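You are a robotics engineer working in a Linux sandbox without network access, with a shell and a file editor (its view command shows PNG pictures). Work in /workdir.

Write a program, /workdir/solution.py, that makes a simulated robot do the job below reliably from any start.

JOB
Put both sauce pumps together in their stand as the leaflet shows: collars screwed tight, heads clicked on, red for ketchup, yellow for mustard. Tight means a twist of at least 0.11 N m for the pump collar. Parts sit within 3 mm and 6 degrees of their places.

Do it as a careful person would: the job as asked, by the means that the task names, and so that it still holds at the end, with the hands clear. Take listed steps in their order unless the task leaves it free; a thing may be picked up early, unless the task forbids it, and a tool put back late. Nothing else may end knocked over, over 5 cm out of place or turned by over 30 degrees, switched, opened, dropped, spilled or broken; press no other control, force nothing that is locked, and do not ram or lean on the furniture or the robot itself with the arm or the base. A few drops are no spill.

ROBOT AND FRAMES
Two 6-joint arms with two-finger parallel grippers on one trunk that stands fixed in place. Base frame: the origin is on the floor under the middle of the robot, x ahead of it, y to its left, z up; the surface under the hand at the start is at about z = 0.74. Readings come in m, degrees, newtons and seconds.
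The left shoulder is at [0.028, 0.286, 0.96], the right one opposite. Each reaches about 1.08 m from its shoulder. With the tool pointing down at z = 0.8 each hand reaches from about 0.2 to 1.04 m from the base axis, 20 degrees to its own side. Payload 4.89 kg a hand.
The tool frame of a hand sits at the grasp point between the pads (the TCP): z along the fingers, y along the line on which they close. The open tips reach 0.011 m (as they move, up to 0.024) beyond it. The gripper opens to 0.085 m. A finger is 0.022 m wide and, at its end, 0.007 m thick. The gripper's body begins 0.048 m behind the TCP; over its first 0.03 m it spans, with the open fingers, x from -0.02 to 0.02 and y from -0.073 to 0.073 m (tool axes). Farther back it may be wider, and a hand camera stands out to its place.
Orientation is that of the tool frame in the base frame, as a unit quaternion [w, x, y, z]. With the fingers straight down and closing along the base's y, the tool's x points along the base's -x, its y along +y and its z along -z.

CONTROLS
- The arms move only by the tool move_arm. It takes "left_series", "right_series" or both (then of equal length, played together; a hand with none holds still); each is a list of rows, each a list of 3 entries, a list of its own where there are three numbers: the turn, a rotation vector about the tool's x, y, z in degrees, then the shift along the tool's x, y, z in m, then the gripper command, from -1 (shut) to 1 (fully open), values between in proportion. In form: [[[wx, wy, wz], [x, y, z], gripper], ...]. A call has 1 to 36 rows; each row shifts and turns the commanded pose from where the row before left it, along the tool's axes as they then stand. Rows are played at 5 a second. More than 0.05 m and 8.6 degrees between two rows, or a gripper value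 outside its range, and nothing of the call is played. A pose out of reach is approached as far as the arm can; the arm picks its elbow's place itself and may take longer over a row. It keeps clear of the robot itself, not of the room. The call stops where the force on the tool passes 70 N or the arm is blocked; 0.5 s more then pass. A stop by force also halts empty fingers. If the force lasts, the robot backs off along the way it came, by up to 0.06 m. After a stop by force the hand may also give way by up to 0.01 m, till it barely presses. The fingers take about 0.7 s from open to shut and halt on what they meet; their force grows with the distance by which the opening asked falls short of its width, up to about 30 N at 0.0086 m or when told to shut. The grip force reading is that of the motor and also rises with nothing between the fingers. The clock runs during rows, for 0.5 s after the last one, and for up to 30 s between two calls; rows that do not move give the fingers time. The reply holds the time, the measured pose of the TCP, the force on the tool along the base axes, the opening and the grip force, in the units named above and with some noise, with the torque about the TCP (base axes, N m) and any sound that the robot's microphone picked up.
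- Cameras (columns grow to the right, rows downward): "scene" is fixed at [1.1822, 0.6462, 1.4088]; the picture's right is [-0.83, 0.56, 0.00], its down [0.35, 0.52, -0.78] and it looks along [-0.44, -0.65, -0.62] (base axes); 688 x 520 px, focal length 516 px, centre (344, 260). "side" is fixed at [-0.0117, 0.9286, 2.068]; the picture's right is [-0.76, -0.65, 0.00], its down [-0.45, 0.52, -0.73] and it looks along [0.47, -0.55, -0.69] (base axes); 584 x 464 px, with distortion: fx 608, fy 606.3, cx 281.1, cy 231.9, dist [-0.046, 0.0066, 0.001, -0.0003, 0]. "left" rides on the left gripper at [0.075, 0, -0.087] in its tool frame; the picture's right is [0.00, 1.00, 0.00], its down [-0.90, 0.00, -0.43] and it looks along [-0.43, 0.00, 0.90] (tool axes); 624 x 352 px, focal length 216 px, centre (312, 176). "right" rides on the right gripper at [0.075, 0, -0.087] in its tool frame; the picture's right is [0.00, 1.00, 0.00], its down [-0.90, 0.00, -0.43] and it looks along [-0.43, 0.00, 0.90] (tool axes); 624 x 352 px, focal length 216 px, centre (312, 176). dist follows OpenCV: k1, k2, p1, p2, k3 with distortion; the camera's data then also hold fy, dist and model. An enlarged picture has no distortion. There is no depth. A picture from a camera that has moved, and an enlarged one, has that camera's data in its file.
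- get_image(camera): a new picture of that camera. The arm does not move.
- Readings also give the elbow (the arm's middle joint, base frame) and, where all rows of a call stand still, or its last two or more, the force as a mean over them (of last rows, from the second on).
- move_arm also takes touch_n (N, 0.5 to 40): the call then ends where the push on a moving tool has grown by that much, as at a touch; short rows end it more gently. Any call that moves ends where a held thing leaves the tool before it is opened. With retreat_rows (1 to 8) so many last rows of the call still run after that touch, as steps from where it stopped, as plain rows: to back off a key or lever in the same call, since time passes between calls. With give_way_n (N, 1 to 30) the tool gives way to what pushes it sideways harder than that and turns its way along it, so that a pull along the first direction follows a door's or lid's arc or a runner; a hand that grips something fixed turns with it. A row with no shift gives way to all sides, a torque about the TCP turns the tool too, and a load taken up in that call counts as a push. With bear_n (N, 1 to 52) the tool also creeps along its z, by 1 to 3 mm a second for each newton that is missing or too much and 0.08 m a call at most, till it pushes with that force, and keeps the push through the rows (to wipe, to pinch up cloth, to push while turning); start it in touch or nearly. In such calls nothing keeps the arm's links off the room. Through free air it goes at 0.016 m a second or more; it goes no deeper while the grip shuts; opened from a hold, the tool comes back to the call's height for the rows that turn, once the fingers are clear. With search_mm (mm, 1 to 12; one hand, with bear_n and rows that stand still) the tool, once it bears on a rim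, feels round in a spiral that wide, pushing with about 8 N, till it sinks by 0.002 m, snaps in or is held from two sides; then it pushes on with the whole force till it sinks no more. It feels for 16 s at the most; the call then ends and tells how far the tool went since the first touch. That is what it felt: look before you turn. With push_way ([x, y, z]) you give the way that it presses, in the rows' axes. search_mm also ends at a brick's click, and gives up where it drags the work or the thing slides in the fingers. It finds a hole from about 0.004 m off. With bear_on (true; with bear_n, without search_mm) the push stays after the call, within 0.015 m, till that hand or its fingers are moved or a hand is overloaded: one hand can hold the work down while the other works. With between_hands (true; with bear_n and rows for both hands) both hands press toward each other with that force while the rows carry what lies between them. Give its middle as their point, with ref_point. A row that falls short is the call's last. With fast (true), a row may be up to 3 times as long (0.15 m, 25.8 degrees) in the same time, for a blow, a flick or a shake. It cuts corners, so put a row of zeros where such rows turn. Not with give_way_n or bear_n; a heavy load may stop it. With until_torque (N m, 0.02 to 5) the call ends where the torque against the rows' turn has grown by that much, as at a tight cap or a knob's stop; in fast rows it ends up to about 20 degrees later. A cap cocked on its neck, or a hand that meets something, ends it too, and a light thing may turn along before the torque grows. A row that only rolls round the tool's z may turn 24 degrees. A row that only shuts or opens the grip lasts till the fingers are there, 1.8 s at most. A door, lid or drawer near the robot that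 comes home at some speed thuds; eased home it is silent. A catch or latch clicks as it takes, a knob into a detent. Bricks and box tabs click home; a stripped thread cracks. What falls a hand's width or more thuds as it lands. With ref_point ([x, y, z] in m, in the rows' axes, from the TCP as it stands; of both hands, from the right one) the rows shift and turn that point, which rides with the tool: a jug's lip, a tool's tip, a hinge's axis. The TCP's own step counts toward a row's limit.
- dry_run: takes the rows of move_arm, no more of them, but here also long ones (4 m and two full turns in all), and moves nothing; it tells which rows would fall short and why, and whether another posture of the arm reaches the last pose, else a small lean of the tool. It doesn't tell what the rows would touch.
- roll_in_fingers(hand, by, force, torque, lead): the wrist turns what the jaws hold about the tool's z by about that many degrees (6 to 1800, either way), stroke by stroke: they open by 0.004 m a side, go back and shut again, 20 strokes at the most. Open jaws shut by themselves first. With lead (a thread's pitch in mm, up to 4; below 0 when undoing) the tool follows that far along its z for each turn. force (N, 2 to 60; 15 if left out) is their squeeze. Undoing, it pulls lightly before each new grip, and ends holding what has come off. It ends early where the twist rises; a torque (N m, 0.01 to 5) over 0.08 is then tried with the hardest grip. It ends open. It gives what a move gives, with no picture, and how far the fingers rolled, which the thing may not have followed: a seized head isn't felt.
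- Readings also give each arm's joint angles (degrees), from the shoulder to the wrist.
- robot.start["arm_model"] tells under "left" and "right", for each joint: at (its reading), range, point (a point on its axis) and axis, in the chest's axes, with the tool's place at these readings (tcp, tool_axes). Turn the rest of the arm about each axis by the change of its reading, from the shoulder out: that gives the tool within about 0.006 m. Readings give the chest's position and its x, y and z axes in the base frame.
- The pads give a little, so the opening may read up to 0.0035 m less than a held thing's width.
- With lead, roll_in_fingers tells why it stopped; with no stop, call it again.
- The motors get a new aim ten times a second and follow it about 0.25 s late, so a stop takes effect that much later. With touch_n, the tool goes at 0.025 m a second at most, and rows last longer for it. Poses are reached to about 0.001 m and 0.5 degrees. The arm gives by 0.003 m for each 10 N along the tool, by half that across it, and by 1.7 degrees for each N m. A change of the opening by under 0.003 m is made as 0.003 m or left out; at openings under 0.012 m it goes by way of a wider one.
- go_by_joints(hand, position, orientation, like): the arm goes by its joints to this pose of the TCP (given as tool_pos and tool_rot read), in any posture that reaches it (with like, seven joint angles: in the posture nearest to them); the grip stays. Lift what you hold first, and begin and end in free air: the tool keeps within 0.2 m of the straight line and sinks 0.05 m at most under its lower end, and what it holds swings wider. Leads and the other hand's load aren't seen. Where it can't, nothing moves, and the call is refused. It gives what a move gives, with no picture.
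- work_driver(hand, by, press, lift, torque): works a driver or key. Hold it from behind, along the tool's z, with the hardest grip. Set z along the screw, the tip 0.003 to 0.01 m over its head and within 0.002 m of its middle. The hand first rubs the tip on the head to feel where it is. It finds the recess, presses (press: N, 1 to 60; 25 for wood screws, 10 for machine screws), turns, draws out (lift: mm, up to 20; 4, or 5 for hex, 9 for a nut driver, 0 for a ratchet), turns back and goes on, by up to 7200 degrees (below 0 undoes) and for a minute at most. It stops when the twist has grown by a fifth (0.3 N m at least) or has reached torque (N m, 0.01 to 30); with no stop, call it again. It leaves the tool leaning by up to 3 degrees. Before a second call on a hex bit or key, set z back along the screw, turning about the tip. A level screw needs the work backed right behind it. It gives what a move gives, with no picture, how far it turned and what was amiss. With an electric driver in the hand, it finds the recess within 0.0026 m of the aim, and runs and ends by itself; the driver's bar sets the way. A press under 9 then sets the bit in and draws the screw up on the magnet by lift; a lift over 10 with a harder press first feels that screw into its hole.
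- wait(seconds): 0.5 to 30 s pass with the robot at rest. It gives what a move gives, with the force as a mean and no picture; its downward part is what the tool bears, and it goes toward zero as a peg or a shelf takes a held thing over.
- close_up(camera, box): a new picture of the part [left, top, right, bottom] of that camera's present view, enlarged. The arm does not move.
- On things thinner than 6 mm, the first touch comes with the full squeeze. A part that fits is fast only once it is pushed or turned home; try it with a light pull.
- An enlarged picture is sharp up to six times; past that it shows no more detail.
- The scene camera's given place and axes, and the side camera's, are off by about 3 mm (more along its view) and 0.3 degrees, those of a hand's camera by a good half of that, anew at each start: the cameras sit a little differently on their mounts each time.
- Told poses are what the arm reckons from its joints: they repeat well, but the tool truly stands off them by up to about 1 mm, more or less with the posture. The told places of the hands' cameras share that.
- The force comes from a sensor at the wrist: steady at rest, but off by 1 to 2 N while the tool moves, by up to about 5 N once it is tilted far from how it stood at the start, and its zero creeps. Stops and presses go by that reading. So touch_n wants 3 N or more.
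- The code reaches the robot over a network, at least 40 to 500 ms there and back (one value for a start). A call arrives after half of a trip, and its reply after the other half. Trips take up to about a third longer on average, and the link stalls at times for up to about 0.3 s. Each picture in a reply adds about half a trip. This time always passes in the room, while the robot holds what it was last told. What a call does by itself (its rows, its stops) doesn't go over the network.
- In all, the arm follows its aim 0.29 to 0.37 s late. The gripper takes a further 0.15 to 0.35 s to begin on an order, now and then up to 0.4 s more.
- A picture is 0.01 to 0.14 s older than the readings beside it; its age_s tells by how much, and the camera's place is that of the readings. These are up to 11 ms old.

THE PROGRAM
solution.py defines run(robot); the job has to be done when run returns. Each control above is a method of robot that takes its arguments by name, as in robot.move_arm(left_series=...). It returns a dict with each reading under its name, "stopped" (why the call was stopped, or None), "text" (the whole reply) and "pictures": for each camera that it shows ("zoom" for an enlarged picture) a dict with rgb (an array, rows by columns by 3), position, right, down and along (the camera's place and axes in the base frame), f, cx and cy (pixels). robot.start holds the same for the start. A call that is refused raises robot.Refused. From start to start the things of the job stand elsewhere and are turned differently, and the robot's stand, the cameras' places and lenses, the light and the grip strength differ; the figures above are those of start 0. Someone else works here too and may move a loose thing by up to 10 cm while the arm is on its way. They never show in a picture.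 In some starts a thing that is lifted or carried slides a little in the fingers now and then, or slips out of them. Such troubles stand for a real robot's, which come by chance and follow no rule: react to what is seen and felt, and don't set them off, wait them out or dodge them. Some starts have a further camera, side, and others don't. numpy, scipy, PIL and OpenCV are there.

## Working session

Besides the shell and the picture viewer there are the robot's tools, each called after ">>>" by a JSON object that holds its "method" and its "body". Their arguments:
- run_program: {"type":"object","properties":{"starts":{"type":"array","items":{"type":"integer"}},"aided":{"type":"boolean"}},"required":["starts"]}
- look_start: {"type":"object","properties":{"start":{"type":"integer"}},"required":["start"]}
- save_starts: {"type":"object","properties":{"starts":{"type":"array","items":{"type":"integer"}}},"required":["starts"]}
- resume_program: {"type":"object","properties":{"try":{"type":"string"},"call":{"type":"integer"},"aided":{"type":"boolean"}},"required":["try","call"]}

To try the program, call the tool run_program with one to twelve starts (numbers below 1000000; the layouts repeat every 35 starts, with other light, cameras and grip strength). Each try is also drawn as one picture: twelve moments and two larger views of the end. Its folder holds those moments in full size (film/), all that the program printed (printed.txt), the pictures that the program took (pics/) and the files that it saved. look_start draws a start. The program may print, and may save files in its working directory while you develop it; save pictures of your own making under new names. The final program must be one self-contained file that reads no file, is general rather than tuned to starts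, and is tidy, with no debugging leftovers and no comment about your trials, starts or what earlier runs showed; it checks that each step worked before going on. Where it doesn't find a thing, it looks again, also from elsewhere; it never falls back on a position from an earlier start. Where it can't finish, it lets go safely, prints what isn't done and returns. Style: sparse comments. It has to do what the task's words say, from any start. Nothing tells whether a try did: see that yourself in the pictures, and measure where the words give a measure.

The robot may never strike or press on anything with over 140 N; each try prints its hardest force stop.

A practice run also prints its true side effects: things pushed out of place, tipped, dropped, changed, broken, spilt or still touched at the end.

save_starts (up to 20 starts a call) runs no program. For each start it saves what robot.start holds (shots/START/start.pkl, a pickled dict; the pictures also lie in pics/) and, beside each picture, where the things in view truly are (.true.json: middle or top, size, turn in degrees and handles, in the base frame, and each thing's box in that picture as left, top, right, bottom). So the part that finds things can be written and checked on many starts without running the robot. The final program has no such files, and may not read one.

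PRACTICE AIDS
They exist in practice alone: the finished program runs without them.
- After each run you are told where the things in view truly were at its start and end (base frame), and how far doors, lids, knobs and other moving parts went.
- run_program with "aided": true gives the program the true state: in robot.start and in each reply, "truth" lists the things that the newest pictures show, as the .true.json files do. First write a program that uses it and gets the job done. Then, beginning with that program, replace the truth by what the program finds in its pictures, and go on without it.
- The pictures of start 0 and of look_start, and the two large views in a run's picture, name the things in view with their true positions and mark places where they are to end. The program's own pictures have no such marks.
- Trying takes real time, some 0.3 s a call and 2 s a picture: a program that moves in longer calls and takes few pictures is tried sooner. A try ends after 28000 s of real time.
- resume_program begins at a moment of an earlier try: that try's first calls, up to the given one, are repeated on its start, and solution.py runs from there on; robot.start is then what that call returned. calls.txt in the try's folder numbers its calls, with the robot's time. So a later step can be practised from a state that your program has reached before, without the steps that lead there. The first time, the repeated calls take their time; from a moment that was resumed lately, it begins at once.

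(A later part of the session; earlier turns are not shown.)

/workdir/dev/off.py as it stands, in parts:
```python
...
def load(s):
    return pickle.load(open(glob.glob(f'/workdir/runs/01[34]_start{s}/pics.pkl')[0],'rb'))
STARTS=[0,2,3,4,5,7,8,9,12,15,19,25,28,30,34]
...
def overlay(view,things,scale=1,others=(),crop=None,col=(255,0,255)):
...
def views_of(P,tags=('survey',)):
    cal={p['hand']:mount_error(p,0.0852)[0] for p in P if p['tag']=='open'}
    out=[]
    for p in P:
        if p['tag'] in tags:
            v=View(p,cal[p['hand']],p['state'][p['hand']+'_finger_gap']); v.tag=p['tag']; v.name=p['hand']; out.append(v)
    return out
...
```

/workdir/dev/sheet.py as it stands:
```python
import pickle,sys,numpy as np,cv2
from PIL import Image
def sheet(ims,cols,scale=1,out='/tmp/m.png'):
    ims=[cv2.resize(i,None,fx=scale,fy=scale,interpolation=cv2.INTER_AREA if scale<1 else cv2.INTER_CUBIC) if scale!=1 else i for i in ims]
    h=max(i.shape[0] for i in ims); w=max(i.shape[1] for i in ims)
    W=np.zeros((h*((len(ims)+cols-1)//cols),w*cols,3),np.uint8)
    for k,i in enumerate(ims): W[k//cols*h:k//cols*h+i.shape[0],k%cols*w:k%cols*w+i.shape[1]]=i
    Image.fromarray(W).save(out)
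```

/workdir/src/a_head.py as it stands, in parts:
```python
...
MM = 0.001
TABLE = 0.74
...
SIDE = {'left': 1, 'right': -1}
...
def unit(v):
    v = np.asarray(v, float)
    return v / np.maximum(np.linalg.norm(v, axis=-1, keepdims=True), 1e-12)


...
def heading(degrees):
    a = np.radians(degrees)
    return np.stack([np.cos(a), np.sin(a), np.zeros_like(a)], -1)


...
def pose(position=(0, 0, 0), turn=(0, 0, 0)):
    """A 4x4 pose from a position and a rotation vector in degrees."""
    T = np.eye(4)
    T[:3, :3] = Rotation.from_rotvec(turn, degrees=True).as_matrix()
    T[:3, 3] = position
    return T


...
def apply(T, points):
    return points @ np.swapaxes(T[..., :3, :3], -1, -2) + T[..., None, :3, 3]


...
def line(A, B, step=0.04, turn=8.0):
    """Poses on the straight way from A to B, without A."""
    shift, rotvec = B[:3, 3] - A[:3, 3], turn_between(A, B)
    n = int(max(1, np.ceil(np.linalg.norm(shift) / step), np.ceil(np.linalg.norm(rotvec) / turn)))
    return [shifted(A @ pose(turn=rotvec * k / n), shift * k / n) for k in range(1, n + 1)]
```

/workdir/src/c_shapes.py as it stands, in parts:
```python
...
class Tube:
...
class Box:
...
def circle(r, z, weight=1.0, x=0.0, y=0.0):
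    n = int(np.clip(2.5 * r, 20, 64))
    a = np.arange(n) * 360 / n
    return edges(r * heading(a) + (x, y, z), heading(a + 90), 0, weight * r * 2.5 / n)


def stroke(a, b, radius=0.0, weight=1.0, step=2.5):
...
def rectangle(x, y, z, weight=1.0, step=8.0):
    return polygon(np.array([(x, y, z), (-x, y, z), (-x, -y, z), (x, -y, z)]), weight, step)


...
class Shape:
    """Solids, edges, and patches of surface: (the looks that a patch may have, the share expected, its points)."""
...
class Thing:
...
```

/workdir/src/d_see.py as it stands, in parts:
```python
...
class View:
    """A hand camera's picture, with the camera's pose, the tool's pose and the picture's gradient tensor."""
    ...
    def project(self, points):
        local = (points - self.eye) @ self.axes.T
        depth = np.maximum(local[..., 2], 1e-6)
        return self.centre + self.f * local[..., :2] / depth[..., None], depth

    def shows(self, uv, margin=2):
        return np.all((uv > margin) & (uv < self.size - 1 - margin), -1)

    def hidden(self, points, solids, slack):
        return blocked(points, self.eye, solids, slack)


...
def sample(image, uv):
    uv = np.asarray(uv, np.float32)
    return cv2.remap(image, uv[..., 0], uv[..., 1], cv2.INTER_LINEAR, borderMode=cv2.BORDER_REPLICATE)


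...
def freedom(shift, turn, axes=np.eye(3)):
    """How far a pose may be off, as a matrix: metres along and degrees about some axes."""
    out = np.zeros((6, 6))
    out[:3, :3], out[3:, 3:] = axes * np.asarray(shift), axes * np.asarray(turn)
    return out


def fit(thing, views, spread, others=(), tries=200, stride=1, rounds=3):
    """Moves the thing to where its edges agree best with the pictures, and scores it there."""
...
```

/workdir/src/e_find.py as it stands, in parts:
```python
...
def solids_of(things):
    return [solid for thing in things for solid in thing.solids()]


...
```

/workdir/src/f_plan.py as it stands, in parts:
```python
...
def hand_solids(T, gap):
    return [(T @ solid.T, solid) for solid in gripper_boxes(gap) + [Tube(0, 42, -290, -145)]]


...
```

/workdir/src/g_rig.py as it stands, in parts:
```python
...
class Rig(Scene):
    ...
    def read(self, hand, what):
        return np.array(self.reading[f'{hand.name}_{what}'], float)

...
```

>>> {"method": "run_program", "body": {"starts": [0,3,9,30], "aided": true}}

```text
start 0: the program ran to its end; ended at 108 s after 55 calls; force stops 0; side effects: mustard jar is still touched; picture: runs/016_start0/film.png
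truly, at the start (base frame, m): sauce pump stand middle [0.755, -0.042, 0.765], turned -107.0 degrees; sauce jar middle [0.965, 0.309, 0.79], turned 76.0 degrees; steel jar cover middle [0.93, 0.175, 0.759], turned -90.0 degrees; pump barrel middle [0.803, 0.284, 0.801], turned 2.0 degrees; valve ball middle [0.814, 0.201, 0.756], turned -21.0 degrees; pump spring middle [0.846, 0.344, 0.773], turned -174.0 degrees; pump plunger middle [0.858, 0.27, 0.787], turned -95.0 degrees; sauce jar middle [0.977, -0.455, 0.79], turned -55.0 degrees; steel jar cover middle [0.928, -0.266, 0.759], turned -15.0 degrees; pump barrel middle [0.843, -0.443, 0.801], turned 75.0 degrees; valve ball middle [0.831, -0.205, 0.748], turned -21.0 degrees; pump spring middle [0.666, -0.456, 0.75], turned 79.0 degrees; pump plunger middle [0.807, -0.168, 0.748], turned 1.0 degrees; pump collar middle [0.696, 0.241, 0.754], turned 86.0 degrees; red pump head middle [0.732, 0.329, 0.759], turned -91.0 degrees; pump collar middle [0.72, -0.319, 0.756], turned 151.0 degrees
truly, at the end (base frame, m): sauce pump stand middle [0.755, -0.042, 0.765], turned -107.0 degrees; sauce jar middle [0.774, 0.015, 0.79], turned 2.0 degrees; steel jar cover middle [0.93, 0.175, 0.759], turned -90.0 degrees; pump barrel middle [0.803, 0.284, 0.801], turned 2.0 degrees; valve ball middle [0.814, 0.201, 0.756], turned -21.0 degrees; pump spring middle [0.846, 0.344, 0.773], turned -174.0 degrees; pump plunger middle [0.858, 0.27, 0.787], turned -95.0 degrees; sauce jar middle [0.733, -0.096, 0.847], turned 78.0 degrees; steel jar cover middle [0.928, -0.266, 0.759], turned -15.0 degrees; pump barrel middle [0.843, -0.443, 0.801], turned 75.0 degrees; valve ball middle [0.831, -0.205, 0.748], turned -21.0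 degrees; pump spring middle [0.666, -0.456, 0.75], turned 79.0 degrees; pump plunger middle [0.807, -0.168, 0.748], turned 1.0 degrees; pump collar middle [0.696, 0.241, 0.754], turned 86.0 degrees; red pump head middle [0.732, 0.329, 0.759], turned -91.0 degrees; pump collar middle [0.72, -0.319, 0.756], turned 151.0 degrees
the left camera has no view; trying again
the left camera has no view; trying again
the left camera has no view; trying again
the left camera has no view; trying again
the left camera has no view; trying again
the left camera has no view; trying again
Not done: too many mishaps

start 3: the program ran to its end; ended at 78 s after 39 calls; force stops 0; side effects: ketchup jar is still touched; picture: runs/016_start3/film.png
truly, at the start (base frame, m): sauce pump stand middle [0.811, 0.009, 0.765], turned -88.0 degrees; sauce jar middle [0.959, 0.417, 0.789], turned 152.0 degrees; steel jar cover middle [0.93, 0.225, 0.759], turned -90.0 degrees; pump barrel middle [0.825, 0.36, 0.801], turned -90.0 degrees; valve ball middle [0.853, 0.237, 0.756], turned -38.0 degrees; pump spring middle [0.715, 0.138, 0.75], turned 0.0 degrees; pump plunger middle [0.859, 0.304, 0.787], turned 40.0 degrees; sauce jar middle [0.998, -0.391, 0.789], turned 127.0 degrees; steel jar cover middle [0.93, -0.225, 0.759], turned -90.0 degrees; pump barrel middle [0.647, -0.234, 0.758], turned 111.0 degrees; valve ball middle [0.76, -0.154, 0.748], turned 2.0 degrees; pump spring middle [0.884, -0.394, 0.773], turned 22.0 degrees; pump plunger middle [0.646, -0.272, 0.748], turned -82.0 degrees; pump collar middle [0.738, 0.269, 0.756], turned 26.0 degrees; red pump head middle [0.74, 0.425, 0.754], turned -153.0 degrees; pump collar middle [0.75, -0.28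, 0.756], turned -90.0 degrees
truly, at the end (base frame, m): sauce pump stand middle [0.811, 0.009, 0.765], turned -88.0 degrees; sauce jar middle [0.81, 0.068, 0.848], turned 48.0 degrees; steel jar cover middle [0.93, 0.225, 0.759], turned -90.0 degrees; pump barrel middle [0.825, 0.36, 0.801], turned -90.0 degrees; valve ball middle [0.853, 0.237, 0.756], turned -38.0 degrees; pump spring middle [0.715, 0.138, 0.75], turned 0.0 degrees; pump plunger middle [0.859, 0.304, 0.787], turned 40.0 degrees; sauce jar middle [0.998, -0.391, 0.789], turned 127.0 degrees; steel jar cover middle [0.93, -0.225, 0.759], turned -90.0 degrees; pump barrel middle [0.647, -0.234, 0.758], turned 111.0 degrees; valve ball middle [0.76, -0.154, 0.748], turned 2.0 degrees; pump spring middle [0.884, -0.394, 0.773], turned 22.0 degrees; pump plunger middle [0.646, -0.272, 0.748], turned -82.0 degrees; pump collar middle [0.738, 0.269, 0.756], turned 26.0 degrees; red pump head middle [0.74, 0.425, 0.754], turned -153.0 degrees; pump collar middle [0.75, -0.28, 0.756], turned -90.0 degrees
the right camera has no view; trying again
the right camera has no view; trying again
the right camera has no view; trying again
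the right camera has no view; trying again
the right camera has no view; trying again
the right camera has no view; trying again
Not done: too many mishaps

start 9: the program ran to its end; ended at 89 s after 50 calls; force stops 0; side effects: ketchup jar is still touched; picture: runs/016_start9/film.png
truly, at the start (base frame, m): sauce pump stand middle [0.66, 0.003, 0.765], turned -64.0 degrees; sauce jar middle [0.888, 0.353, 0.79], turned 12.0 degrees; steel jar cover middle [0.88, 0.225, 0.759], turned -90.0 degrees; pump barrel middle [0.776, 0.404, 0.801], turned 21.0 degrees; valve ball middle [0.724, 0.275, 0.756], turned -140.0 degrees; pump spring middle [0.671, 0.22, 0.773], turned 139.0 degrees; pump plunger middle [0.74, 0.219, 0.787], turned -160.0 degrees; sauce jar middle [0.946, -0.385, 0.789], turned 31.0 degrees; steel jar cover middle [0.88, -0.225, 0.759], turned -90.0 degrees; pump barrel middle [0.663, -0.369, 0.801], turned 61.0 degrees; valve ball middle [0.784, -0.244, 0.756], turned -79.0 degrees; pump spring middle [0.905, -0.15, 0.765], turned -149.0 degrees; pump plunger middle [0.737, -0.221, 0.787], turned -88.0 degrees; pump collar middle [0.649, 0.283, 0.755], turned -104.0 degrees; red pump head middle [0.659, 0.392, 0.759], turned -119.0 degrees; pump collar middle [0.7, -0.28, 0.756], turned -90.0 degrees
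truly, at the end (base frame, m): sauce pump stand middle [0.66, 0.003, 0.765], turned -64.0 degrees; sauce jar middle [0.634, 0.059, 0.839], turned -62.0 degrees; steel jar cover middle [0.88, 0.225, 0.759], turned -90.0 degrees; pump barrel middle [0.776, 0.404, 0.801], turned 21.0 degrees; valve ball middle [0.724, 0.275, 0.756], turned -140.0 degrees; pump spring middle [0.671, 0.22, 0.773], turned 139.0 degrees; pump plunger middle [0.74, 0.219, 0.787], turned -160.0 degrees; sauce jar middle [0.946, -0.385, 0.789], turned 31.0 degrees; steel jar cover middle [0.88, -0.225, 0.759], turned -90.0 degrees; pump barrel middle [0.663, -0.369, 0.801], turned 61.0 degrees; valve ball middle [0.784, -0.244, 0.756], turned -79.0 degrees; pump spring middle [0.905, -0.15, 0.765], turned -149.0 degrees; pump plunger middle [0.737, -0.221, 0.787], turned -88.0 degrees; pump collar middle [0.649, 0.283, 0.755], turned -104.0 degrees; red pump head middle [0.659, 0.392, 0.759], turned -119.0 degrees; pump collar middle [0.7, -0.28, 0.756], turned -90.0 degrees
the jar does not sit right; trying again
the right camera has no view; trying again
the right camera has no view; trying again
the right camera has no view; trying again
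the right camera has no view; trying again
the right camera has no view; trying again
Not done: too many mishaps

start 30: the program ran to its end; ended at 70 s after 39 calls; force stops 0; side effects: ketchup jar is still touched; picture: runs/016_start30/film.png
truly, at the start (base frame, m): sauce pump stand middle [0.873, 0.057, 0.765], turned 84.0 degrees; sauce jar middle [0.635, -0.304, 0.79], turned -87.0 degrees; steel jar cover middle [0.67, -0.175, 0.759], turned 90.0 degrees; pump barrel middle [0.775, -0.31, 0.801], turned 90.0 degrees; valve ball middle [0.81, -0.168, 0.756], turned 77.0 degrees; pump spring middle [0.837, -0.224, 0.773], turned 19.0 degrees; pump plunger middle [0.724, -0.422, 0.748], turned -170.0 degrees; sauce jar middle [0.639, 0.413, 0.79], turned -26.0 degrees; steel jar cover middle [0.67, 0.275, 0.759], turned 90.0 degrees; pump barrel middle [0.856, 0.238, 0.801], turned 170.0 degrees; valve ball middle [0.74, 0.275, 0.756], turned 67.0 degrees; pump spring middle [0.862, 0.409, 0.773], turned -105.0 degrees; pump plunger middle [0.744, 0.514, 0.748], turned 10.0 degrees; pump collar middle [0.883, -0.162, 0.756], turned -130.0 degrees; red pump head middle [0.828, -0.328, 0.759], turned -179.0 degrees; pump collar middle [0.805, 0.465, 0.754], turned -93.0 degrees
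truly, at the end (base frame, m): sauce pump stand middle [0.873, 0.057, 0.765], turned 84.0 degrees; sauce jar middle [0.867, -0.002, 0.841], turned 48.0 degrees; steel jar cover middle [0.67, -0.175, 0.759], turned 90.0 degrees; pump barrel middle [0.775, -0.31, 0.801], turned 90.0 degrees; valve ball middle [0.81, -0.168, 0.756], turned 77.0 degrees; pump spring middle [0.837, -0.224, 0.773], turned 19.0 degrees; pump plunger middle [0.724, -0.422, 0.748], turned -170.0 degrees; sauce jar middle [0.639, 0.413, 0.79], turned -26.0 degrees; steel jar cover middle [0.67, 0.275, 0.759], turned 90.0 degrees; pump barrel middle [0.856, 0.238, 0.801], turned 170.0 degrees; valve ball middle [0.74, 0.275, 0.756], turned 67.0 degrees; pump spring middle [0.862, 0.409, 0.773], turned -105.0 degrees; pump plunger middle [0.744, 0.514, 0.748], turned 10.0 degrees; pump collar middle [0.883, -0.162, 0.756], turned -130.0 degrees; red pump head middle [0.828, -0.328, 0.759], turned -179.0 degrees; pump collar middle [0.805, 0.465, 0.754], turned -93.0 degrees
the left camera has no view; trying again
the left camera has no view; trying again
the left camera has no view; trying again
the left camera has no view; trying again
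the left camera has no view; trying again
the left camera has no view; trying again
Not done: too many mishaps
```

```bash
cd /workdir; for s in 0 3 9 30; do echo "--- $s"; grep -v "no view" runs/016_start$s/log.txt | cut -c1-330; done; ls runs/016_start0 runs/016_start0/ov
```

```text
--- 0
  left mount [ 1.4 -0.3  1.7] 0.72
  right mount [ 1.6 -0.2  0.9] 0.77
  #1 survey left b 0.42; right  0.53; stand 0.37; leafle 0.47; jar 0.61; jar 0.43; cover 0.59; cover 0.55; head 0.64; head 0.46; barrel 0.41; barrel 0.36; collar 0.51; collar 0.38 t18; plunge 0.54 t95; plunge 0.39; spring 0.38 t90; spring 0.29; ball 0.63; ball 0.41
  === jar red
   call 28 cpu 18
    grasp left jar at [ 964.2  308.5  790.1] tilt 0 lean 0/0 low 65.0 open 21
    #2 inspect jar s0.57 seen 0.68 judged 0.47 moved [-0.3  0.5  0.6] 0.1d tilt 0.3 TRUE err [-1.1 -0.   0.7] tilt 0
  shut 4.4 for 4.6
    #3 landmark stand s0.44 seen 0.45 moved [-1.7  1.1  0. ] 0.0d tilt 0.0 TRUE err [-1.2  0.7  0. ] tilt 0
    #4 twin stand s0.43 seen 0.29 moved [ 3.2  1.  -0. ] 0.0d tilt 0.0 TRUE err [ 2.   1.6 -0. ] tilt 0
    #5 part jar s0.49 seen 1.02 moved [-1.5  0.   1. ] 0.5d tilt 0.4 TRUE err [-2.2 -0.7 -0.4] tilt 0
  lowered: short 0.3 of depth 42.0, drop 0.0
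    #6 landmark stand s0.46 seen 0.39 moved [-1.6  1.6  0. ] 0.0d tilt 0.0 TRUE err [-2.8  2.2  0. ] tilt 0
    #7 twin stand s0.49 seen 0.20 moved [ 2.2  0.6 -1.2] 0.0d tilt 0.0 TRUE err [-0.6  2.8 -1.2] tilt 0
    #8 part jar s0.58 seen 1.17 moved [ 0.7  0.5  2.6] 0.0d tilt 0.3 TRUE err [-2.1 -0.3  1.3] tilt 0
  seated: score 0.58 off [ 2.  -0.6  0.8] tilt 0.3 yaw 122.7
  === jar yellow
   call 44 cpu 19
    grasp right jar at [ 978.6 -455.7  790.8] tilt 0 lean 0/0 low 60.0 open 21
    #9 inspect jar s0.67 seen 0.68 judged 0.55 moved [-0.7  0.4  0.6] 0.5d tilt 0.4 TRUE err [ 0.9 -0.3  1.4] tilt 0
  shut 4.0 for 4.6
    #10 landmark stand s0.51 seen 0.26 moved [ 2.7 -3.7  0. ] 0.0d tilt 0.0 TRUE err [-0.2 -1.5  0. ] tilt 0
    #11 twin stand s0.52 seen 0.13 moved [-1.7 -0.5 -1.1] 0.0d tilt 0.0 TRUE err [-1.8 -2.  -1.1] tilt 0
    #12 part jar s0.61 seen 0.96 moved [-0.9 -0.9  1.9] 0.9d tilt 0.7 TRUE err [-0.   0.2  0.7] tilt 1
--- 3
  left mount [ 2.5  0.7  1. ] 0.70
  right mount [ 0.3  0.   2.6] 0.75
    [20 t25.7] left at [  892.1   442.9  1048.9] F [ 0.3 -0.4 -0.7] gap 85.2 {}  []
  #1 survey left b 0.44; right  0.53; stand 0.40; leafle 0.48; jar 0.67 t9; jar 0.60 t10; cover 0.63; cover 0.55; head 0.64 t22; head 0.49 t17; barrel 0.59 t86; barrel 0.44; collar 0.56; collar 0.50; plunge 0.48; plunge 0.48 t96; spring 0.48 t90; spring 0.33; ball 0.69; ball 0.60
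  === jar red
   call 28 cpu 18
    grasp left jar at [ 960.9  415.5  789.4] tilt 10 lean 10/0 low 65.0 open 21
    #2 inspect jar s0.58 seen 0.67 judged 0.48 moved [-0.2 -0.   0.6] 0.5d tilt 10.1 TRUE err [ 1.6 -1.5  1. ] tilt 11
  shut 4.1 for 4.6
    #3 landmark stand s0.51 seen 0.41 moved [ 1.   0.9  0. ] 0.0d tilt 0.0 TRUE err [ 2.  -0.8  0. ] tilt 0
    #4 twin stand s0.33 seen 0.28 moved [ 0.1 -1.1 -2.2] 0.0d tilt 0.0 TRUE err [ 2.1 -1.9 -2.2] tilt 0
    #5 part jar s0.51 seen 0.92 moved [-0.3  1.8  3.8] 0.4d tilt 0.4 TRUE err [ 0.8 -0.6  2.4] tilt 1
--- 9
  left mount [ 0.4 -0.7  0.8] 0.76
  right mount [ 1.3  1.3  2. ] 0.75
  #1 survey left b 0.47; right  0.51; stand 0.35; leafle 0.44; jar 0.67 t10; jar 0.57; cover 0.62; cover 0.51; head 0.59 t24; head 0.51; barrel 0.47; barrel 0.40; collar 0.51 t20; collar 0.46; plunge 0.50; plunge 0.41; spring 0.36; spring 0.32; ball 0.47; ball 0.45
  === jar red
   call 28 cpu 17
    grasp left jar at [ 888.9  352.   789.7] tilt 0 lean 0/0 low 60.0 open 21
    #2 inspect jar s0.59 seen 0.67 judged 0.48 moved [ 0.  -0.2  0.3] 0.1d tilt 0.2 TRUE err [ 0.9 -1.3 -0.1] tilt 0
  shut 4.4 for 4.6
    #3 landmark stand s0.49 seen 0.24 moved [-0.6  2.1  0. ] 0.0d tilt 0.0 TRUE err [ 0.8  1.   0. ] tilt 0
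    #4 twin stand s0.40 seen 0.33 moved [ 0.5  1.  -0.1] 0.0d tilt 0.0 TRUE err [ 1.2  2.  -0.1] tilt 0
    #5 part jar s0.53 seen 0.92 moved [ 0.4  0.9  1.3] 0.1d tilt 0.3 TRUE err [ 0.2 -0.6  0.4] tilt 0
  lowered: short 0.0 of depth 42.0, drop 0.0
    #6 landmark stand s0.49 seen 0.33 moved [ 1.  -1.5  0. ] 0.0d tilt 0.0 TRUE err [ 1.8 -0.4  0. ] tilt 0
    #7 twin stand s0.41 seen 0.30 moved [ 0.2 -2.  -0.4] 0.0d tilt 0.0 TRUE err [ 2.  -2.5 -0.4] tilt 0
    #8 part jar s0.42 seen 1.13 moved [-0.3  1.4  0.8] 1.7d tilt 1.7 TRUE err [ 0.3  0.7  1.4] tilt 0
  seated: score 0.42 off [-1.   4.4  0.9] tilt 1.7 yaw 78.1
  TROUBLE [44 t75.7] Trouble: the jar does not sit right
    grasp left jar at [ 634.3   57.7  791.4] tilt 2 lean 2/0 low 60.0 open 21
    #9 inspect jar s0.55 seen 0.60 judged 0.44 moved [-0.1 -0.4 -0.2] 0.3d tilt 1.4 TRUE err [ 0.2  0.3  1.2] tilt 0
  shut 4.4 for 4.6
--- 30
  left mount [-0.2 -0.9 -0.8] 0.70
  right mount [ 0.8  1.6  0. ] 0.76
  #1 survey left b 0.45; right  0.45; stand 0.33; leafle 0.43; jar 0.55 t4; jar 0.54; cover 0.59; cover 0.50; head 0.58; head 0.45; barrel 0.42; barrel 0.41; collar 0.51; collar 0.42 t19; plunge 0.56 t96; plunge 0.29 t89; spring 0.37; spring 0.22; ball 0.49; ball 0.33
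  === jar red
   call 28 cpu 18
    grasp right jar at [ 633.7 -303.4  790.2] tilt 0 lean 0/0 low 65.0 open 21
    #2 inspect jar s0.63 seen 0.67 judged 0.51 moved [ 0.2  0.1  0. ] 0.2d tilt 0.3 TRUE err [-1.1  0.6  0.2] tilt 0
  shut 4.1 for 4.6
    #3 landmark stand s0.48 seen 0.41 moved [-2.4 -0.2  0. ] 0.0d tilt 0.0 TRUE err [-2.7  0.3  0. ] tilt 0
    #4 twin stand s0.34 seen 0.28 moved [ 0.6  1.5 -1.5] 0.0d tilt 0.0 TRUE err [-2.1  1.8 -1.5] tilt 0
    #5 part jar s0.48 seen 0.97 moved [-0.5 -0.7 -5.3] 0.2d tilt 0.4 TRUE err [-0.9  0.4 -0.4] tilt 0
runs/016_start0:
calls.txt
film
film.png
fits
log.txt
ov
pics
printed.txt
solution.py
state

runs/016_start0/ov:
001_survey.jpg
002_inspect_jar.jpg
003_landmark_stand.jpg
004_twin_stand.jpg
005_part_jar.jpg
006_landmark_stand.jpg
007_twin_stand.jpg
008_part_jar.jpg
009_inspect_jar.jpg
010_landmark_stand.jpg
011_twin_stand.jpg
012_part_jar.jpg
```

```bash
cd /workdir; cat > dev/ov.py <<'E'
import sys,glob,cv2,numpy as np
# usage: ov.py run_start idx... [cols]
d=f'/workdir/runs/{sys.argv[1]}/ov/'
ims=[]
for a in sys.argv[2:]:
    im=cv2.imread(glob.glob(d+f'{int(a):03d}_*')[0])
    if im.shape[0]==352:
        for k in range(im.shape[1]//624):
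            p=im[:,k*624:(k+1)*624].copy(); cv2.putText(p,a,(4,18),0,0.6,(0,255,255),2); ims.append(p)
    else: cv2.imwrite('/tmp/m.png',im); sys.exit()
if len(ims)%2: ims.append(ims[0]*0)
cv2.imwrite('/tmp/m.png',np.vstack([np.hstack(ims[i:i+2]) for i in range(0,len(ims),2)]))
E
python3 dev/ov.py 016_start9 3 4 6 7 8
```

```text
(no output)
```

View /tmp/m.png

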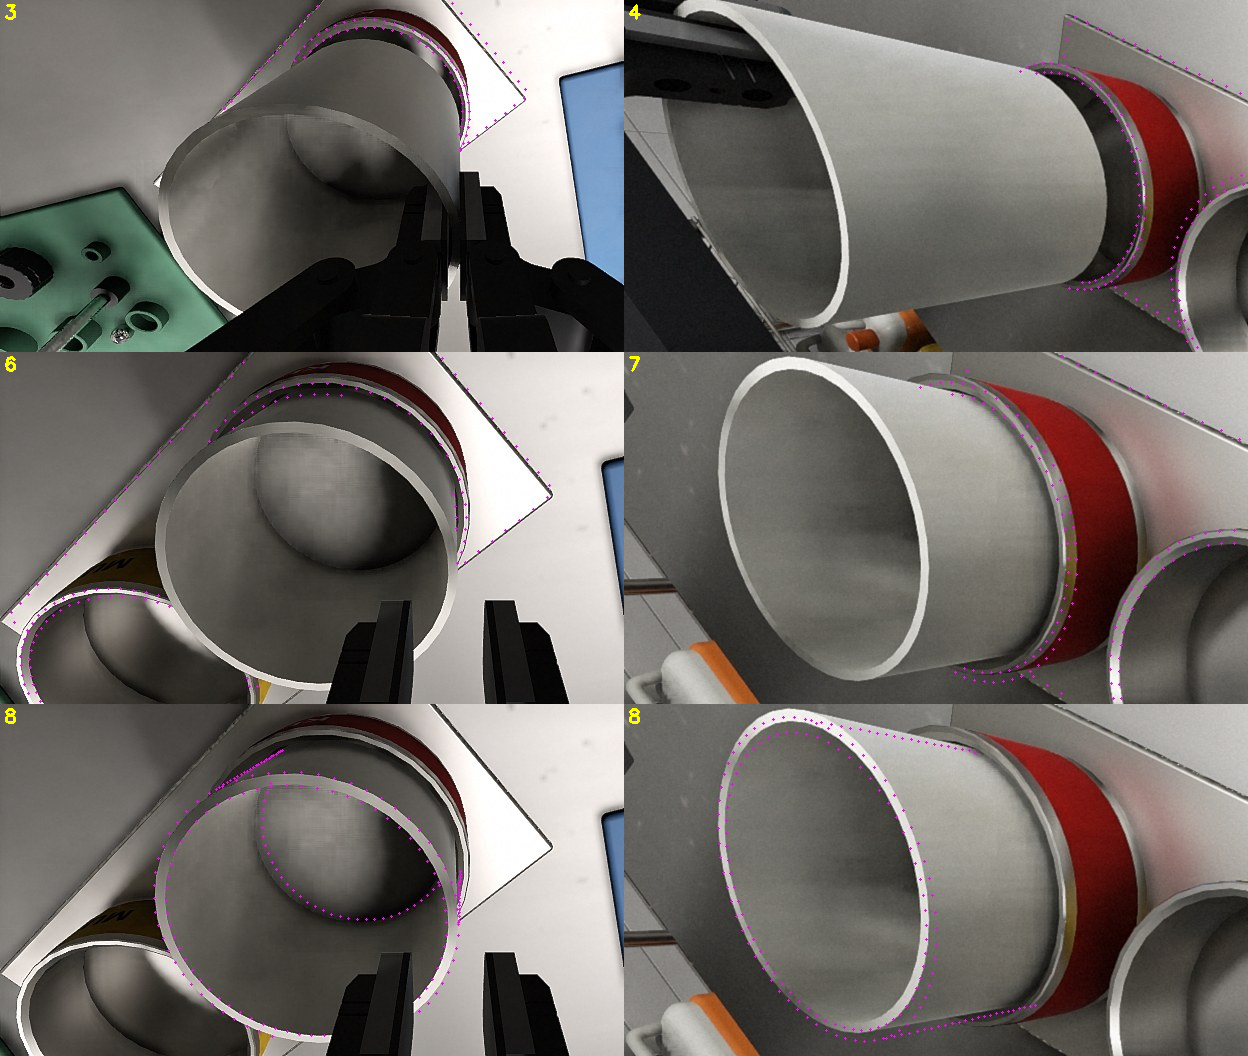

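```bash
cd /workdir; cat >> dev/off.py <<'E'

import json
from PIL import Image
def fitrec(run,n):
    d=f'/workdir/runs/{run}/'; R=pickle.load(open(d+f'fits/{n:03d}.pkl','rb')); V=[]
    for call,name,eye,gap,me in R['views']:
        p=json.load(open(d+f'pics/{call:03d}_zoom.json')); p['rgb']=np.array(Image.open(d+f'pics/{call:03d}_zoom.png').convert('RGB'))
        v=View(p,me,gap); v.raw_eye=v.eye; v.eye=eye; v.name=name; V.append(v)
    for v in V: v.hand=v.hand+[s for o in V if o is not v for s in hand_solids(o.tool,0.06)[8:]]
    things=[Thing(k,T,c) for k,T,c in R['things']]
    me=min([t for t in things if t.kind==R['kind']],key=lambda t:np.linalg.norm(t.T-R['T']))
    R.update(V=V,thing=Thing(R['kind'],R['T']),others=solids_of([t for t in things if t is not me]),all=things)
    return R
E
cat > /tmp/a.py <<'E'
exec(open('/workdir/dev/off.py').read())
ims=[]
for run,n,box in (('016_start9',7,(330,20,624,186)),('016_start9',6,(0,186,294,352)),('016_start9',4,(400,0,624,126)),('016_start9',6,(300,0,594,166))):
    v=fitrec(run,n)['V'][0]; x0,y0,x1,y1=box
    ims.append(cv2.resize(v.rgb[y0:y1,x0:x1].astype(np.uint8),(740,418),interpolation=cv2.INTER_CUBIC))
sheet(ims,2)
E
python3 /tmp/a.py; cat shots/0/pics/*scene.true.json | python3 -c "
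import json,sys
t=json.load(sys.stdin); t=t if isinstance(t,list) else t['things']
for x in t: print(x['name'],x['size'])" | sort -u
```

```text
pump barrel [0.039, 0.045, 0.106]
pump collar [0.04, 0.038, 0.017]
pump plunger [0.021, 0.021, 0.078]
pump spring [0.02, 0.02, 0.05]
red pump head [0.034, 0.067, 0.022]
sauce jar [0.088, 0.088, 0.085]
sauce pump stand [0.244, 0.128, 0.05]
steel jar cover [0.092, 0.088, 0.022]
valve ball [0.016, 0.016, 0.016]Traceback (most recent call last):
  File "/tmp/a.py", line 4, in <module>
    v=fitrec(run,n)['V'][0]; x0,y0,x1,y1=box
      ~~~~~~^^^^^^^
  File "<string>", line 70, in fitrec
FileNotFoundError: [Errno 2] No such file or directory: '/workdir/runs/016_start9/pics/044_zoom.json'
```

View /tmp/m.png

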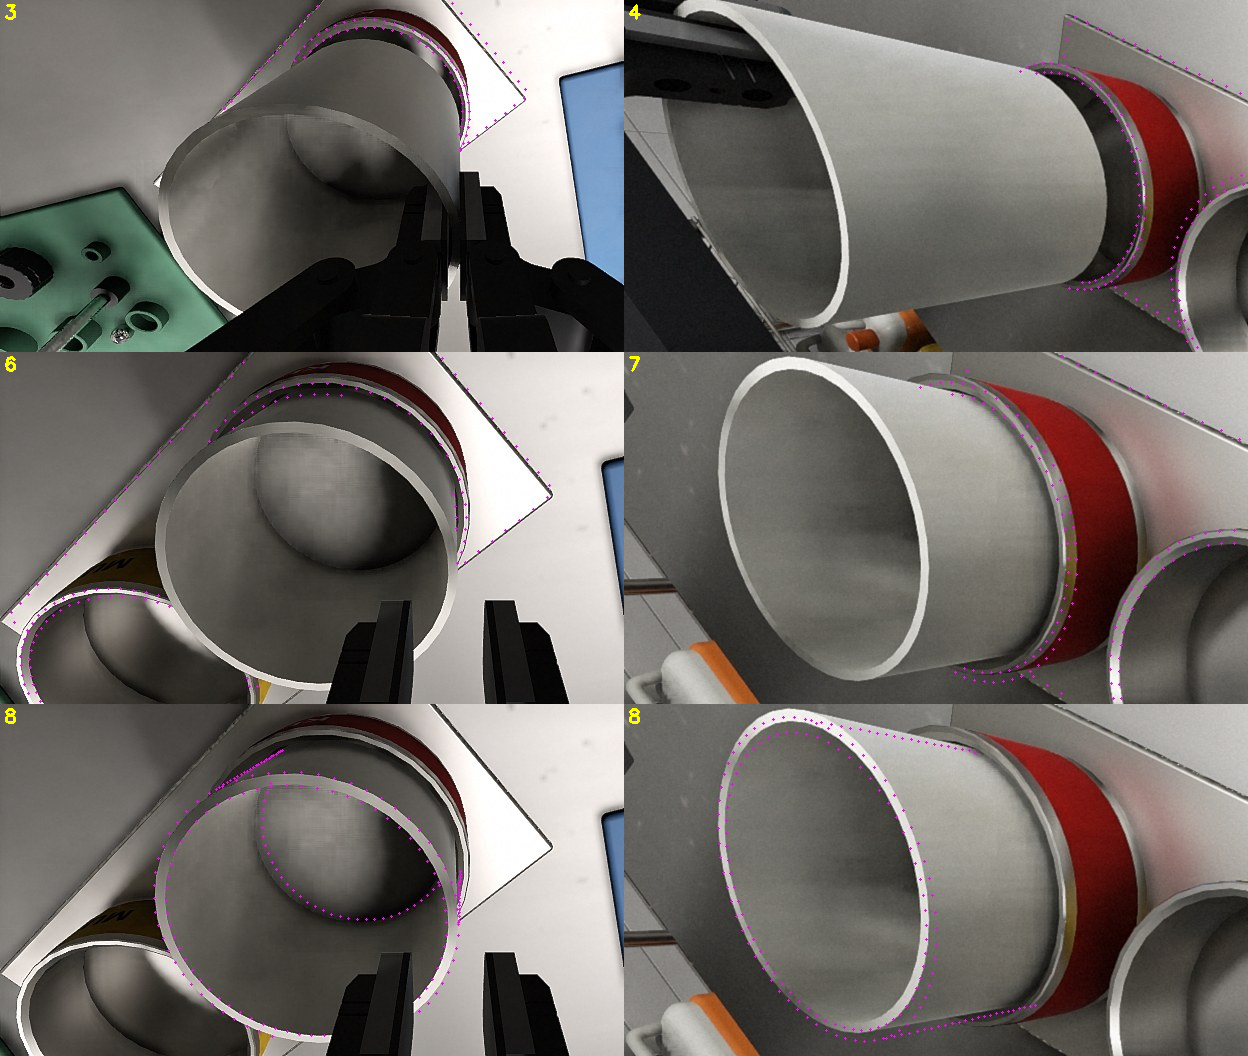

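```bash
cd /workdir; ls runs/016_start9/pics | grep zoom.png | tr '\n' ' '; echo; sed -n 28,52p runs/016_start9/calls.txt | cut -c1-120
```

```text
002_zoom.png 003_zoom.png 007_zoom.png 008_zoom.png 010_zoom.png 011_zoom.png 013_zoom.png 014_zoom.png 017_zoom.png 018_zoom.png 020_zoom.png 021_zoom.png 024_zoom.png 025_zoom.png 027_zoom.png 028_zoom.png 031_zoom.png 032_zoom.png 036_zoom.png 045_zoom.png 046_zoom.png 051_zoom.png 052_zoom.png 055_zoom.png 
28 26.8 s close_up
29 46.5 s move_arm
30 48.8 s move_arm
31 48.9 s close_up
32 50.6 s move_arm
33 54.7 s move_arm
34 56.1 s move_arm
35 59.0 s move_arm
36 63.2 s move_arm
37 65.2 s move_arm
38 65.2 s close_up
39 65.4 s close_up
40 71.6 s move_arm
41 73.4 s move_arm
42 75.7 s move_arm
43 75.8 s close_up
44 75.9 s close_up
45 78.6 s move_arm
46 78.7 s close_up
47 80.4 s move_arm
48 84.8 s move_arm
49 86.3 s move_arm
50 89.3 s move_arm
```

```bash
cd /workdir; python3 - <<'E'
p='dev/off.py'; s=open(p).read()
s=s.replace("""        p=json.load(open(d+f'pics/{call:03d}_zoom.json')); p['rgb']=np.array(Image.open(d+f'pics/{call:03d}_zoom.png').convert('RGB'))
""","""        p=picture_of(run,call)
""")
s+='''
def picture_of(run,call):
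    d=f'/workdir/runs/{run}/'
    k=[int(l.split()[0]) for l in open(d+'calls.txt') if 'close_up' in l].index(call)
    f=sorted(glob.glob(d+'pics/*_zoom.json'),key=lambda f:int(os.path.basename(f).split('_')[0]))[k]
    p=json.load(open(f)); p['rgb']=np.array(Image.open(f[:-4]+'png').convert('RGB')); return p
'''
open(p,'w').write(s)
E
python3 /tmp/a.py
```

```text
(no output)
```

View /tmp/m.png

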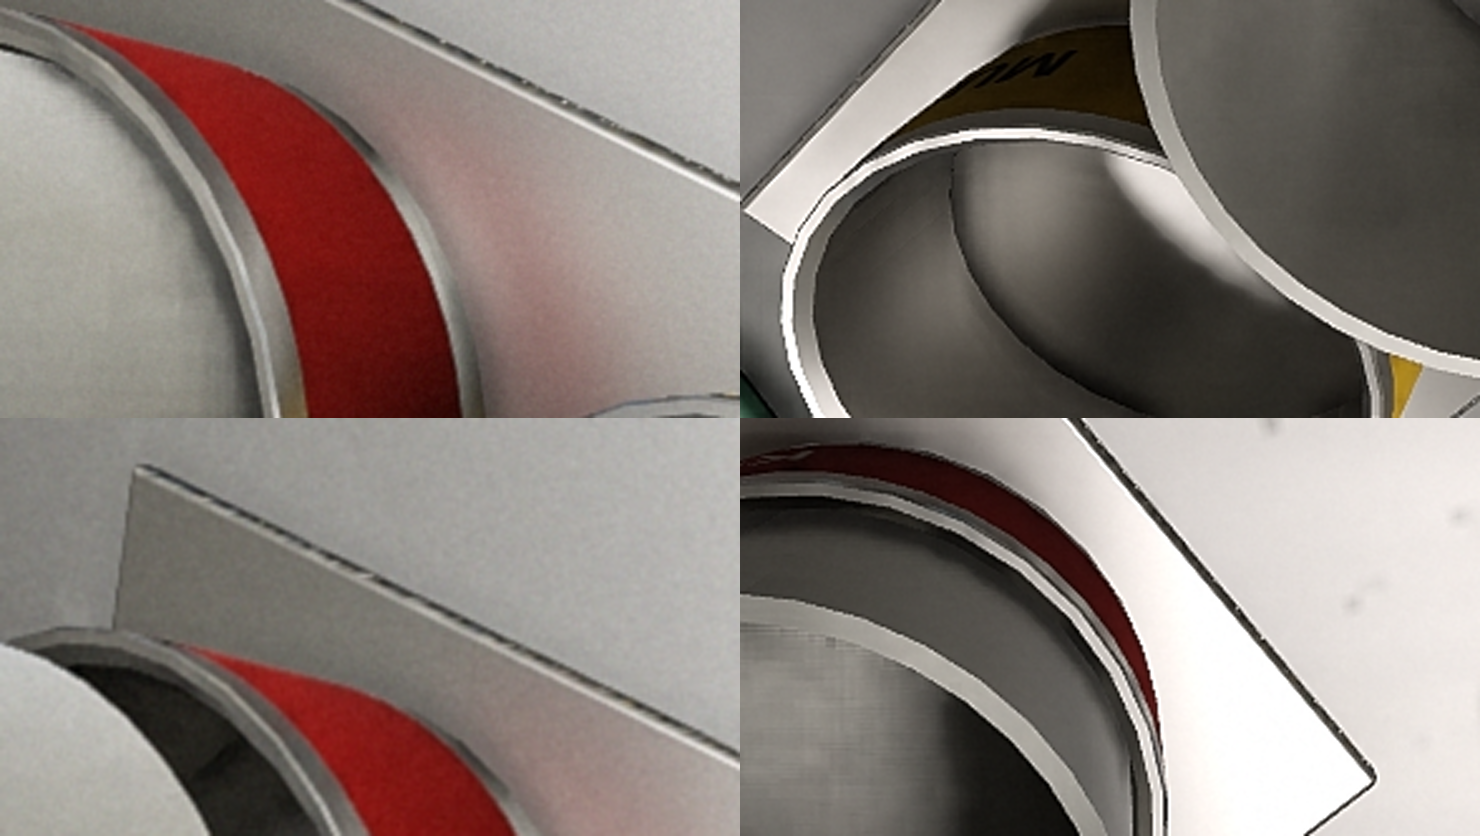

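```bash
cd /workdir; export OMP_NUM_THREADS=1 OPENBLAS_NUM_THREADS=1; cat > /tmp/a.py <<'E'
exec(open('/workdir/dev/off.py').read())
D=[]
for s,ns in ((0,(3,4,6,7,10,11)),(3,(3,4)),(9,(3,4,6,7)),(30,(3,4))):
    for n in ns:
        R=fitrec(f'016_start{s}',n); v=R['V'][0]
        tr=[t for t in R['truth'] if 'stand' in t['name']][0]
        T=R['T'].copy(); T[:2,3]=tr['centre'][:2]
        D.append([v,T,R['others']])
def model(p,rim=True):
    off,rb,zt,zb,hx,hy,hz=p
    L=[rectangle(hx,hy,hz,1.5,4)]
    for x in (-off,off):
        L+=[circle(rb,zt,1,x),circle(rb,zb,1,x),stroke((x,0,zb+1),(x,0,zt-1),rb,1)]
    return Shape([Box((-121,121),(-63,63),(0,1)),*(Tube(i,48.5,0,t,pose((x*MM,0,0))) for x in (-off,off) for i,t in ((46,49),(0,8)))],L,50)
def total(p,keep=False):
    sh=model(p); sc=0
    for d in D:
        t=fit(Thing('stand',d[1],shape=sh),[d[0]],freedom((0.0015,0.0015,0.001),(0,0,0.3)),d[2],300,1,2); sc+=t.score
        if keep: d[1]=t.T
    return sc/len(D)
best=max((total(p),p) for p in [(58,49.2,zt,zb,122,64,2) for zt in (42,44,46) for zb in (12,14,16,18)]); print(best)
sc,p=best; p=list(p); total(p,True); sc=total(p)
for step in (1,0.5,0.25):
    for it in range(2):
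        for i in range(7):
            for sg in (1,-1):
                while True:
                    q=list(p); q[i]+=sg*step; c=total(q)
                    if c>sc: sc,p=c,q
                    else: break
        total(p,True); sc=total(p); print(step,round(sc,3),p,flush=True)
pickle.dump((p,[d[1] for d in D]),open('/tmp/stand.pkl','wb'))
rs=np.arange(43,52,0.2); zs=np.arange(42,53,0.2); M=np.zeros((len(zs),len(rs))); sh=model(p)
for v,T,o in D:
  for i,z in enumerate(zs):
    for j,r in enumerate(rs):
        a=np.arange(0,360,4.); P=np.vstack([apply(T,(r*heading(a)+(x,0,z))*MM) for x in (-p[0],p[0])]); tg=np.vstack([heading(a+90)]*2)@T[:3,:3].T
        if i==0 and j==0:
            P0=np.vstack([apply(T,(47.5*heading(a)+(x,0,50.5))*MM) for x in (-p[0],p[0])]); vis=v.shows(v.project(P0)[0],12)&~v.hidden(P0,o,-0.003)&~v.hidden(P0,v.hand,-0.003)
        if vis.sum()<3: continue
        uv=v.project(P[vis])[0]; t=unit(v.project(P[vis]+tg[vis]*1e-4)[0]-uv); e=sample(v.tensor,uv[None])[0]
        en=e[:,0]*t[:,1]**2-2*e[:,1]*t[:,0]*t[:,1]+e[:,2]*t[:,0]**2
        M[i,j]+=np.sum(en/(en+(3*v.noise)**2))
M=(M-M.min())/np.ptp(M); im=cv2.applyColorMap(np.uint8(255*M[::-1]),cv2.COLORMAP_JET); im=cv2.resize(im,None,fx=14,fy=14,interpolation=cv2.INTER_CUBIC)
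for r in range(43,52): cv2.putText(im,str(r),(int((r-43)*70+7)-8,14),0,0.45,(255,255,255),1); cv2.line(im,(int((r-43)*70+7),20),(int((r-43)*70+7),800),(0,0,0),1)
for z in range(42,53): y=int((zs[-1]-z)*70+7); cv2.putText(im,str(z),(0,y),0,0.45,(255,255,255),1); cv2.line(im,(20,y),(700,y),(0,0,0),1)
cv2.imwrite('/tmp/m.png',im)
E
time python3 /tmp/a.py
```

```text
(0.5048425495624542, (58, 49.2, 46, 16, 122, 64, 2))
1 0.593 [60, 49.2, 46, 15, 121, 63, 4]
1 0.6 [60, 49.2, 46, 16, 121, 63, 4]
0.5 0.612 [60, 49.2, 46, 15.5, 120.5, 63, 4]
0.5 0.625 [59.5, 49.2, 46, 15.5, 120.0, 63, 4]
0.25 0.631 [59.5, 49.2, 45.75, 15.5, 120.0, 63, 4]
0.25 0.631 [59.5, 49.2, 45.75, 15.5, 120.0, 63, 4]
real	0m24.471s
user	0m24.369s
sys	0m0.088s
```

View /tmp/m.png

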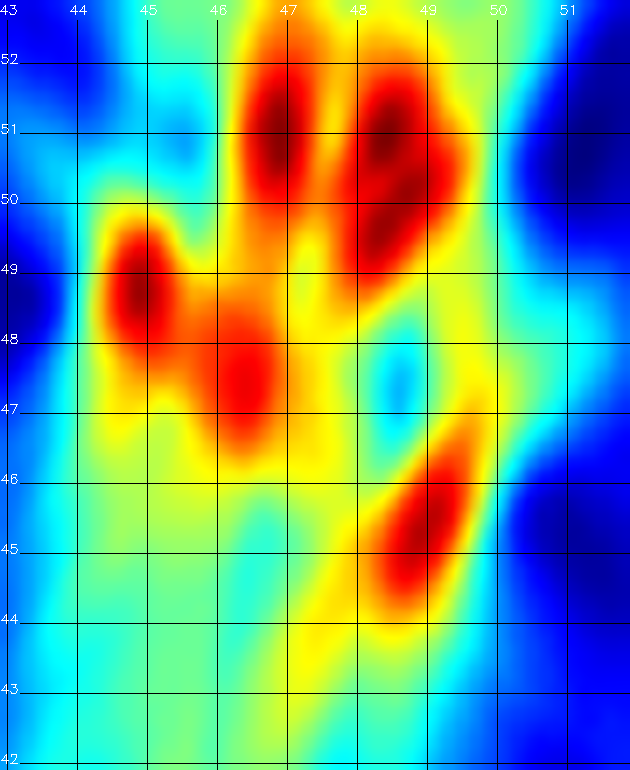

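```bash
cd /workdir; export OMP_NUM_THREADS=1 OPENBLAS_NUM_THREADS=1; cat > /tmp/a.py <<'E'
exec(open('/workdir/dev/off.py').read())
D=[]
for s,ns in ((0,(3,4,6,7,10,11)),(3,(3,4)),(9,(3,4,6,7)),(30,(3,4))):
    for n in ns:
        R=fitrec(f'016_start{s}',n); v=R['V'][0]
        tr=[t for t in R['truth'] if 'stand' in t['name']][0]
        T=R['T'].copy(); T[:2,3]=tr['centre'][:2]
        D.append([[v],T,R['others']])
n0=len(D)
for s in STARTS[:10]:
    V=views_of(load(s)); F=[Thing(k,T,c) for k,T,c in pickle.load(open(f'/tmp/found{s}.pkl','rb'))]
    st=[t for t in F if t.kind=='stand'][0]
    for h in SIDE:
        vs=[v for v in V if v.name==h and v.shows(v.project(st.middle)[0],-40)]
        if len(vs)>1: D.append([vs,st.T,solids_of([t for t in F if t is not st])])
def model(p):
    off,rb,zt,zb,hx,hy,hz,r1,z1,r2,r3,z3=p
    L=[rectangle(hx,hy,hz,1.5,4)]
    for x in (-off,off):
        L+=[circle(rb,zt,1,x),circle(rb,zb,1,x),stroke((x,0,zb+1),(x,0,zt-1),rb,1),circle(r1,z1,1,x),circle(r2,50,1,x),circle(r3,z3,1,x)]
    return Shape([Box((-119,119),(-62,62),(0,1)),*(Tube(i,48.7,0,t,pose((x*MM,0,0))) for x in (-off,off) for i,t in ((45,48),(47,50),(0,8)))],L,50)
def total(p,keep=False):
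    sh=model(p); sc=[]
    for d in D:
        t=fit(Thing('stand',d[1],shape=sh),d[0],freedom((0.0015,0.0015,0.001),(0,0,0.3)),d[2],300 if keep else 0,1,2 if keep else 1); sc.append(t.score)
        if keep: d[1]=t.T
    if keep: print('  ',np.mean(sc[:n0]).round(3),np.mean(sc[n0:]).round(3),'z',np.array([d[1][2,3]-TABLE for d in D])*1000)
    return np.mean(sc)
p=[59,49.1,44.7,14.5,120.5,63,3,45,48,47,48.5,50]; total(p,True); sc=total(p)
for step in (1,0.5,0.25):
    for it in range(1):
        for i in range(len(p)):
            for sg in (1,-1):
                while True:
                    q=list(p); q[i]+=sg*step; c=total(q)
                    if c>sc: sc,p=c,q
                    else: break
        total(p,True); sc=total(p); print(step,round(sc,3),p,flush=True)
sh=model(p); ims=[]
for d in D[0:14:2]+D[1:2]: ims.append(overlay(d[0][0],[Thing('stand',d[1],shape=sh)],1,d[2]))
sheet(ims,2)
E
time python3 /tmp/a.py
```

```text
   0.534 0.408 z [ 1.96  1.33  1.73  0.91 -0.12  0.2   1.96 -1.58  0.51 -0.15  1.73  1.    2.25 -0.84 -0.21  0.45 -0.62  0.58  0.46  0.09  0.32  1.27  0.64 -0.53 -0.4   0.36 -1.05  0.41
  0.82  0.53 -1.71 -0.01]
   0.567 0.472 z [ 0.77  0.7   0.43  1.41  0.08  0.24  0.65 -0.92  0.68  0.66  0.05  0.7   0.6  -1.08  1.05  0.72 -1.14  0.96  0.43  1.1   0.    0.93  0.26  1.26 -0.81  0.16 -1.21  0.5
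  0.17  1.6  -1.17 -0.44]
1 0.515 [60, 49.1, 44.7, 13.5, 121.5, 64, 5, 45, 48, 47, 47.5, 47]
   0.562 0.487 z [ 0.71  0.74  0.31  1.64 -0.45  0.07  0.49 -0.67  0.34  0.87 -0.12  1.08  0.48 -1.1   1.2   0.61 -1.49  1.07  0.41  1.07  0.25  0.82  0.03  1.43 -0.85  0.44 -1.06  1.15
 -1.54  1.72 -1.18 -0.15]
0.5 0.521 [60, 49.1, 44.2, 13.5, 121.5, 64.5, 5, 45, 48, 47, 47.5, 47]
   0.585 0.483 z [ 1.12  1.33  1.03  1.75 -0.24  0.14  0.88  0.11  0.16  1.17  0.29  1.35  0.87 -1.12  1.66  0.73 -1.93  1.23  0.58  1.    0.32  1.04  0.49  1.42 -0.77  0.47 -0.18  1.22
 -2.24  1.3  -0.92 -0.28]
0.25 0.528 [59.75, 49.1, 44.2, 13.5, 121.25, 64.25, 4.75, 45.25, 47.75, 47, 47.75, 47]
real	0m30.668s
user	0m30.152s
sys	0m0.420s
```

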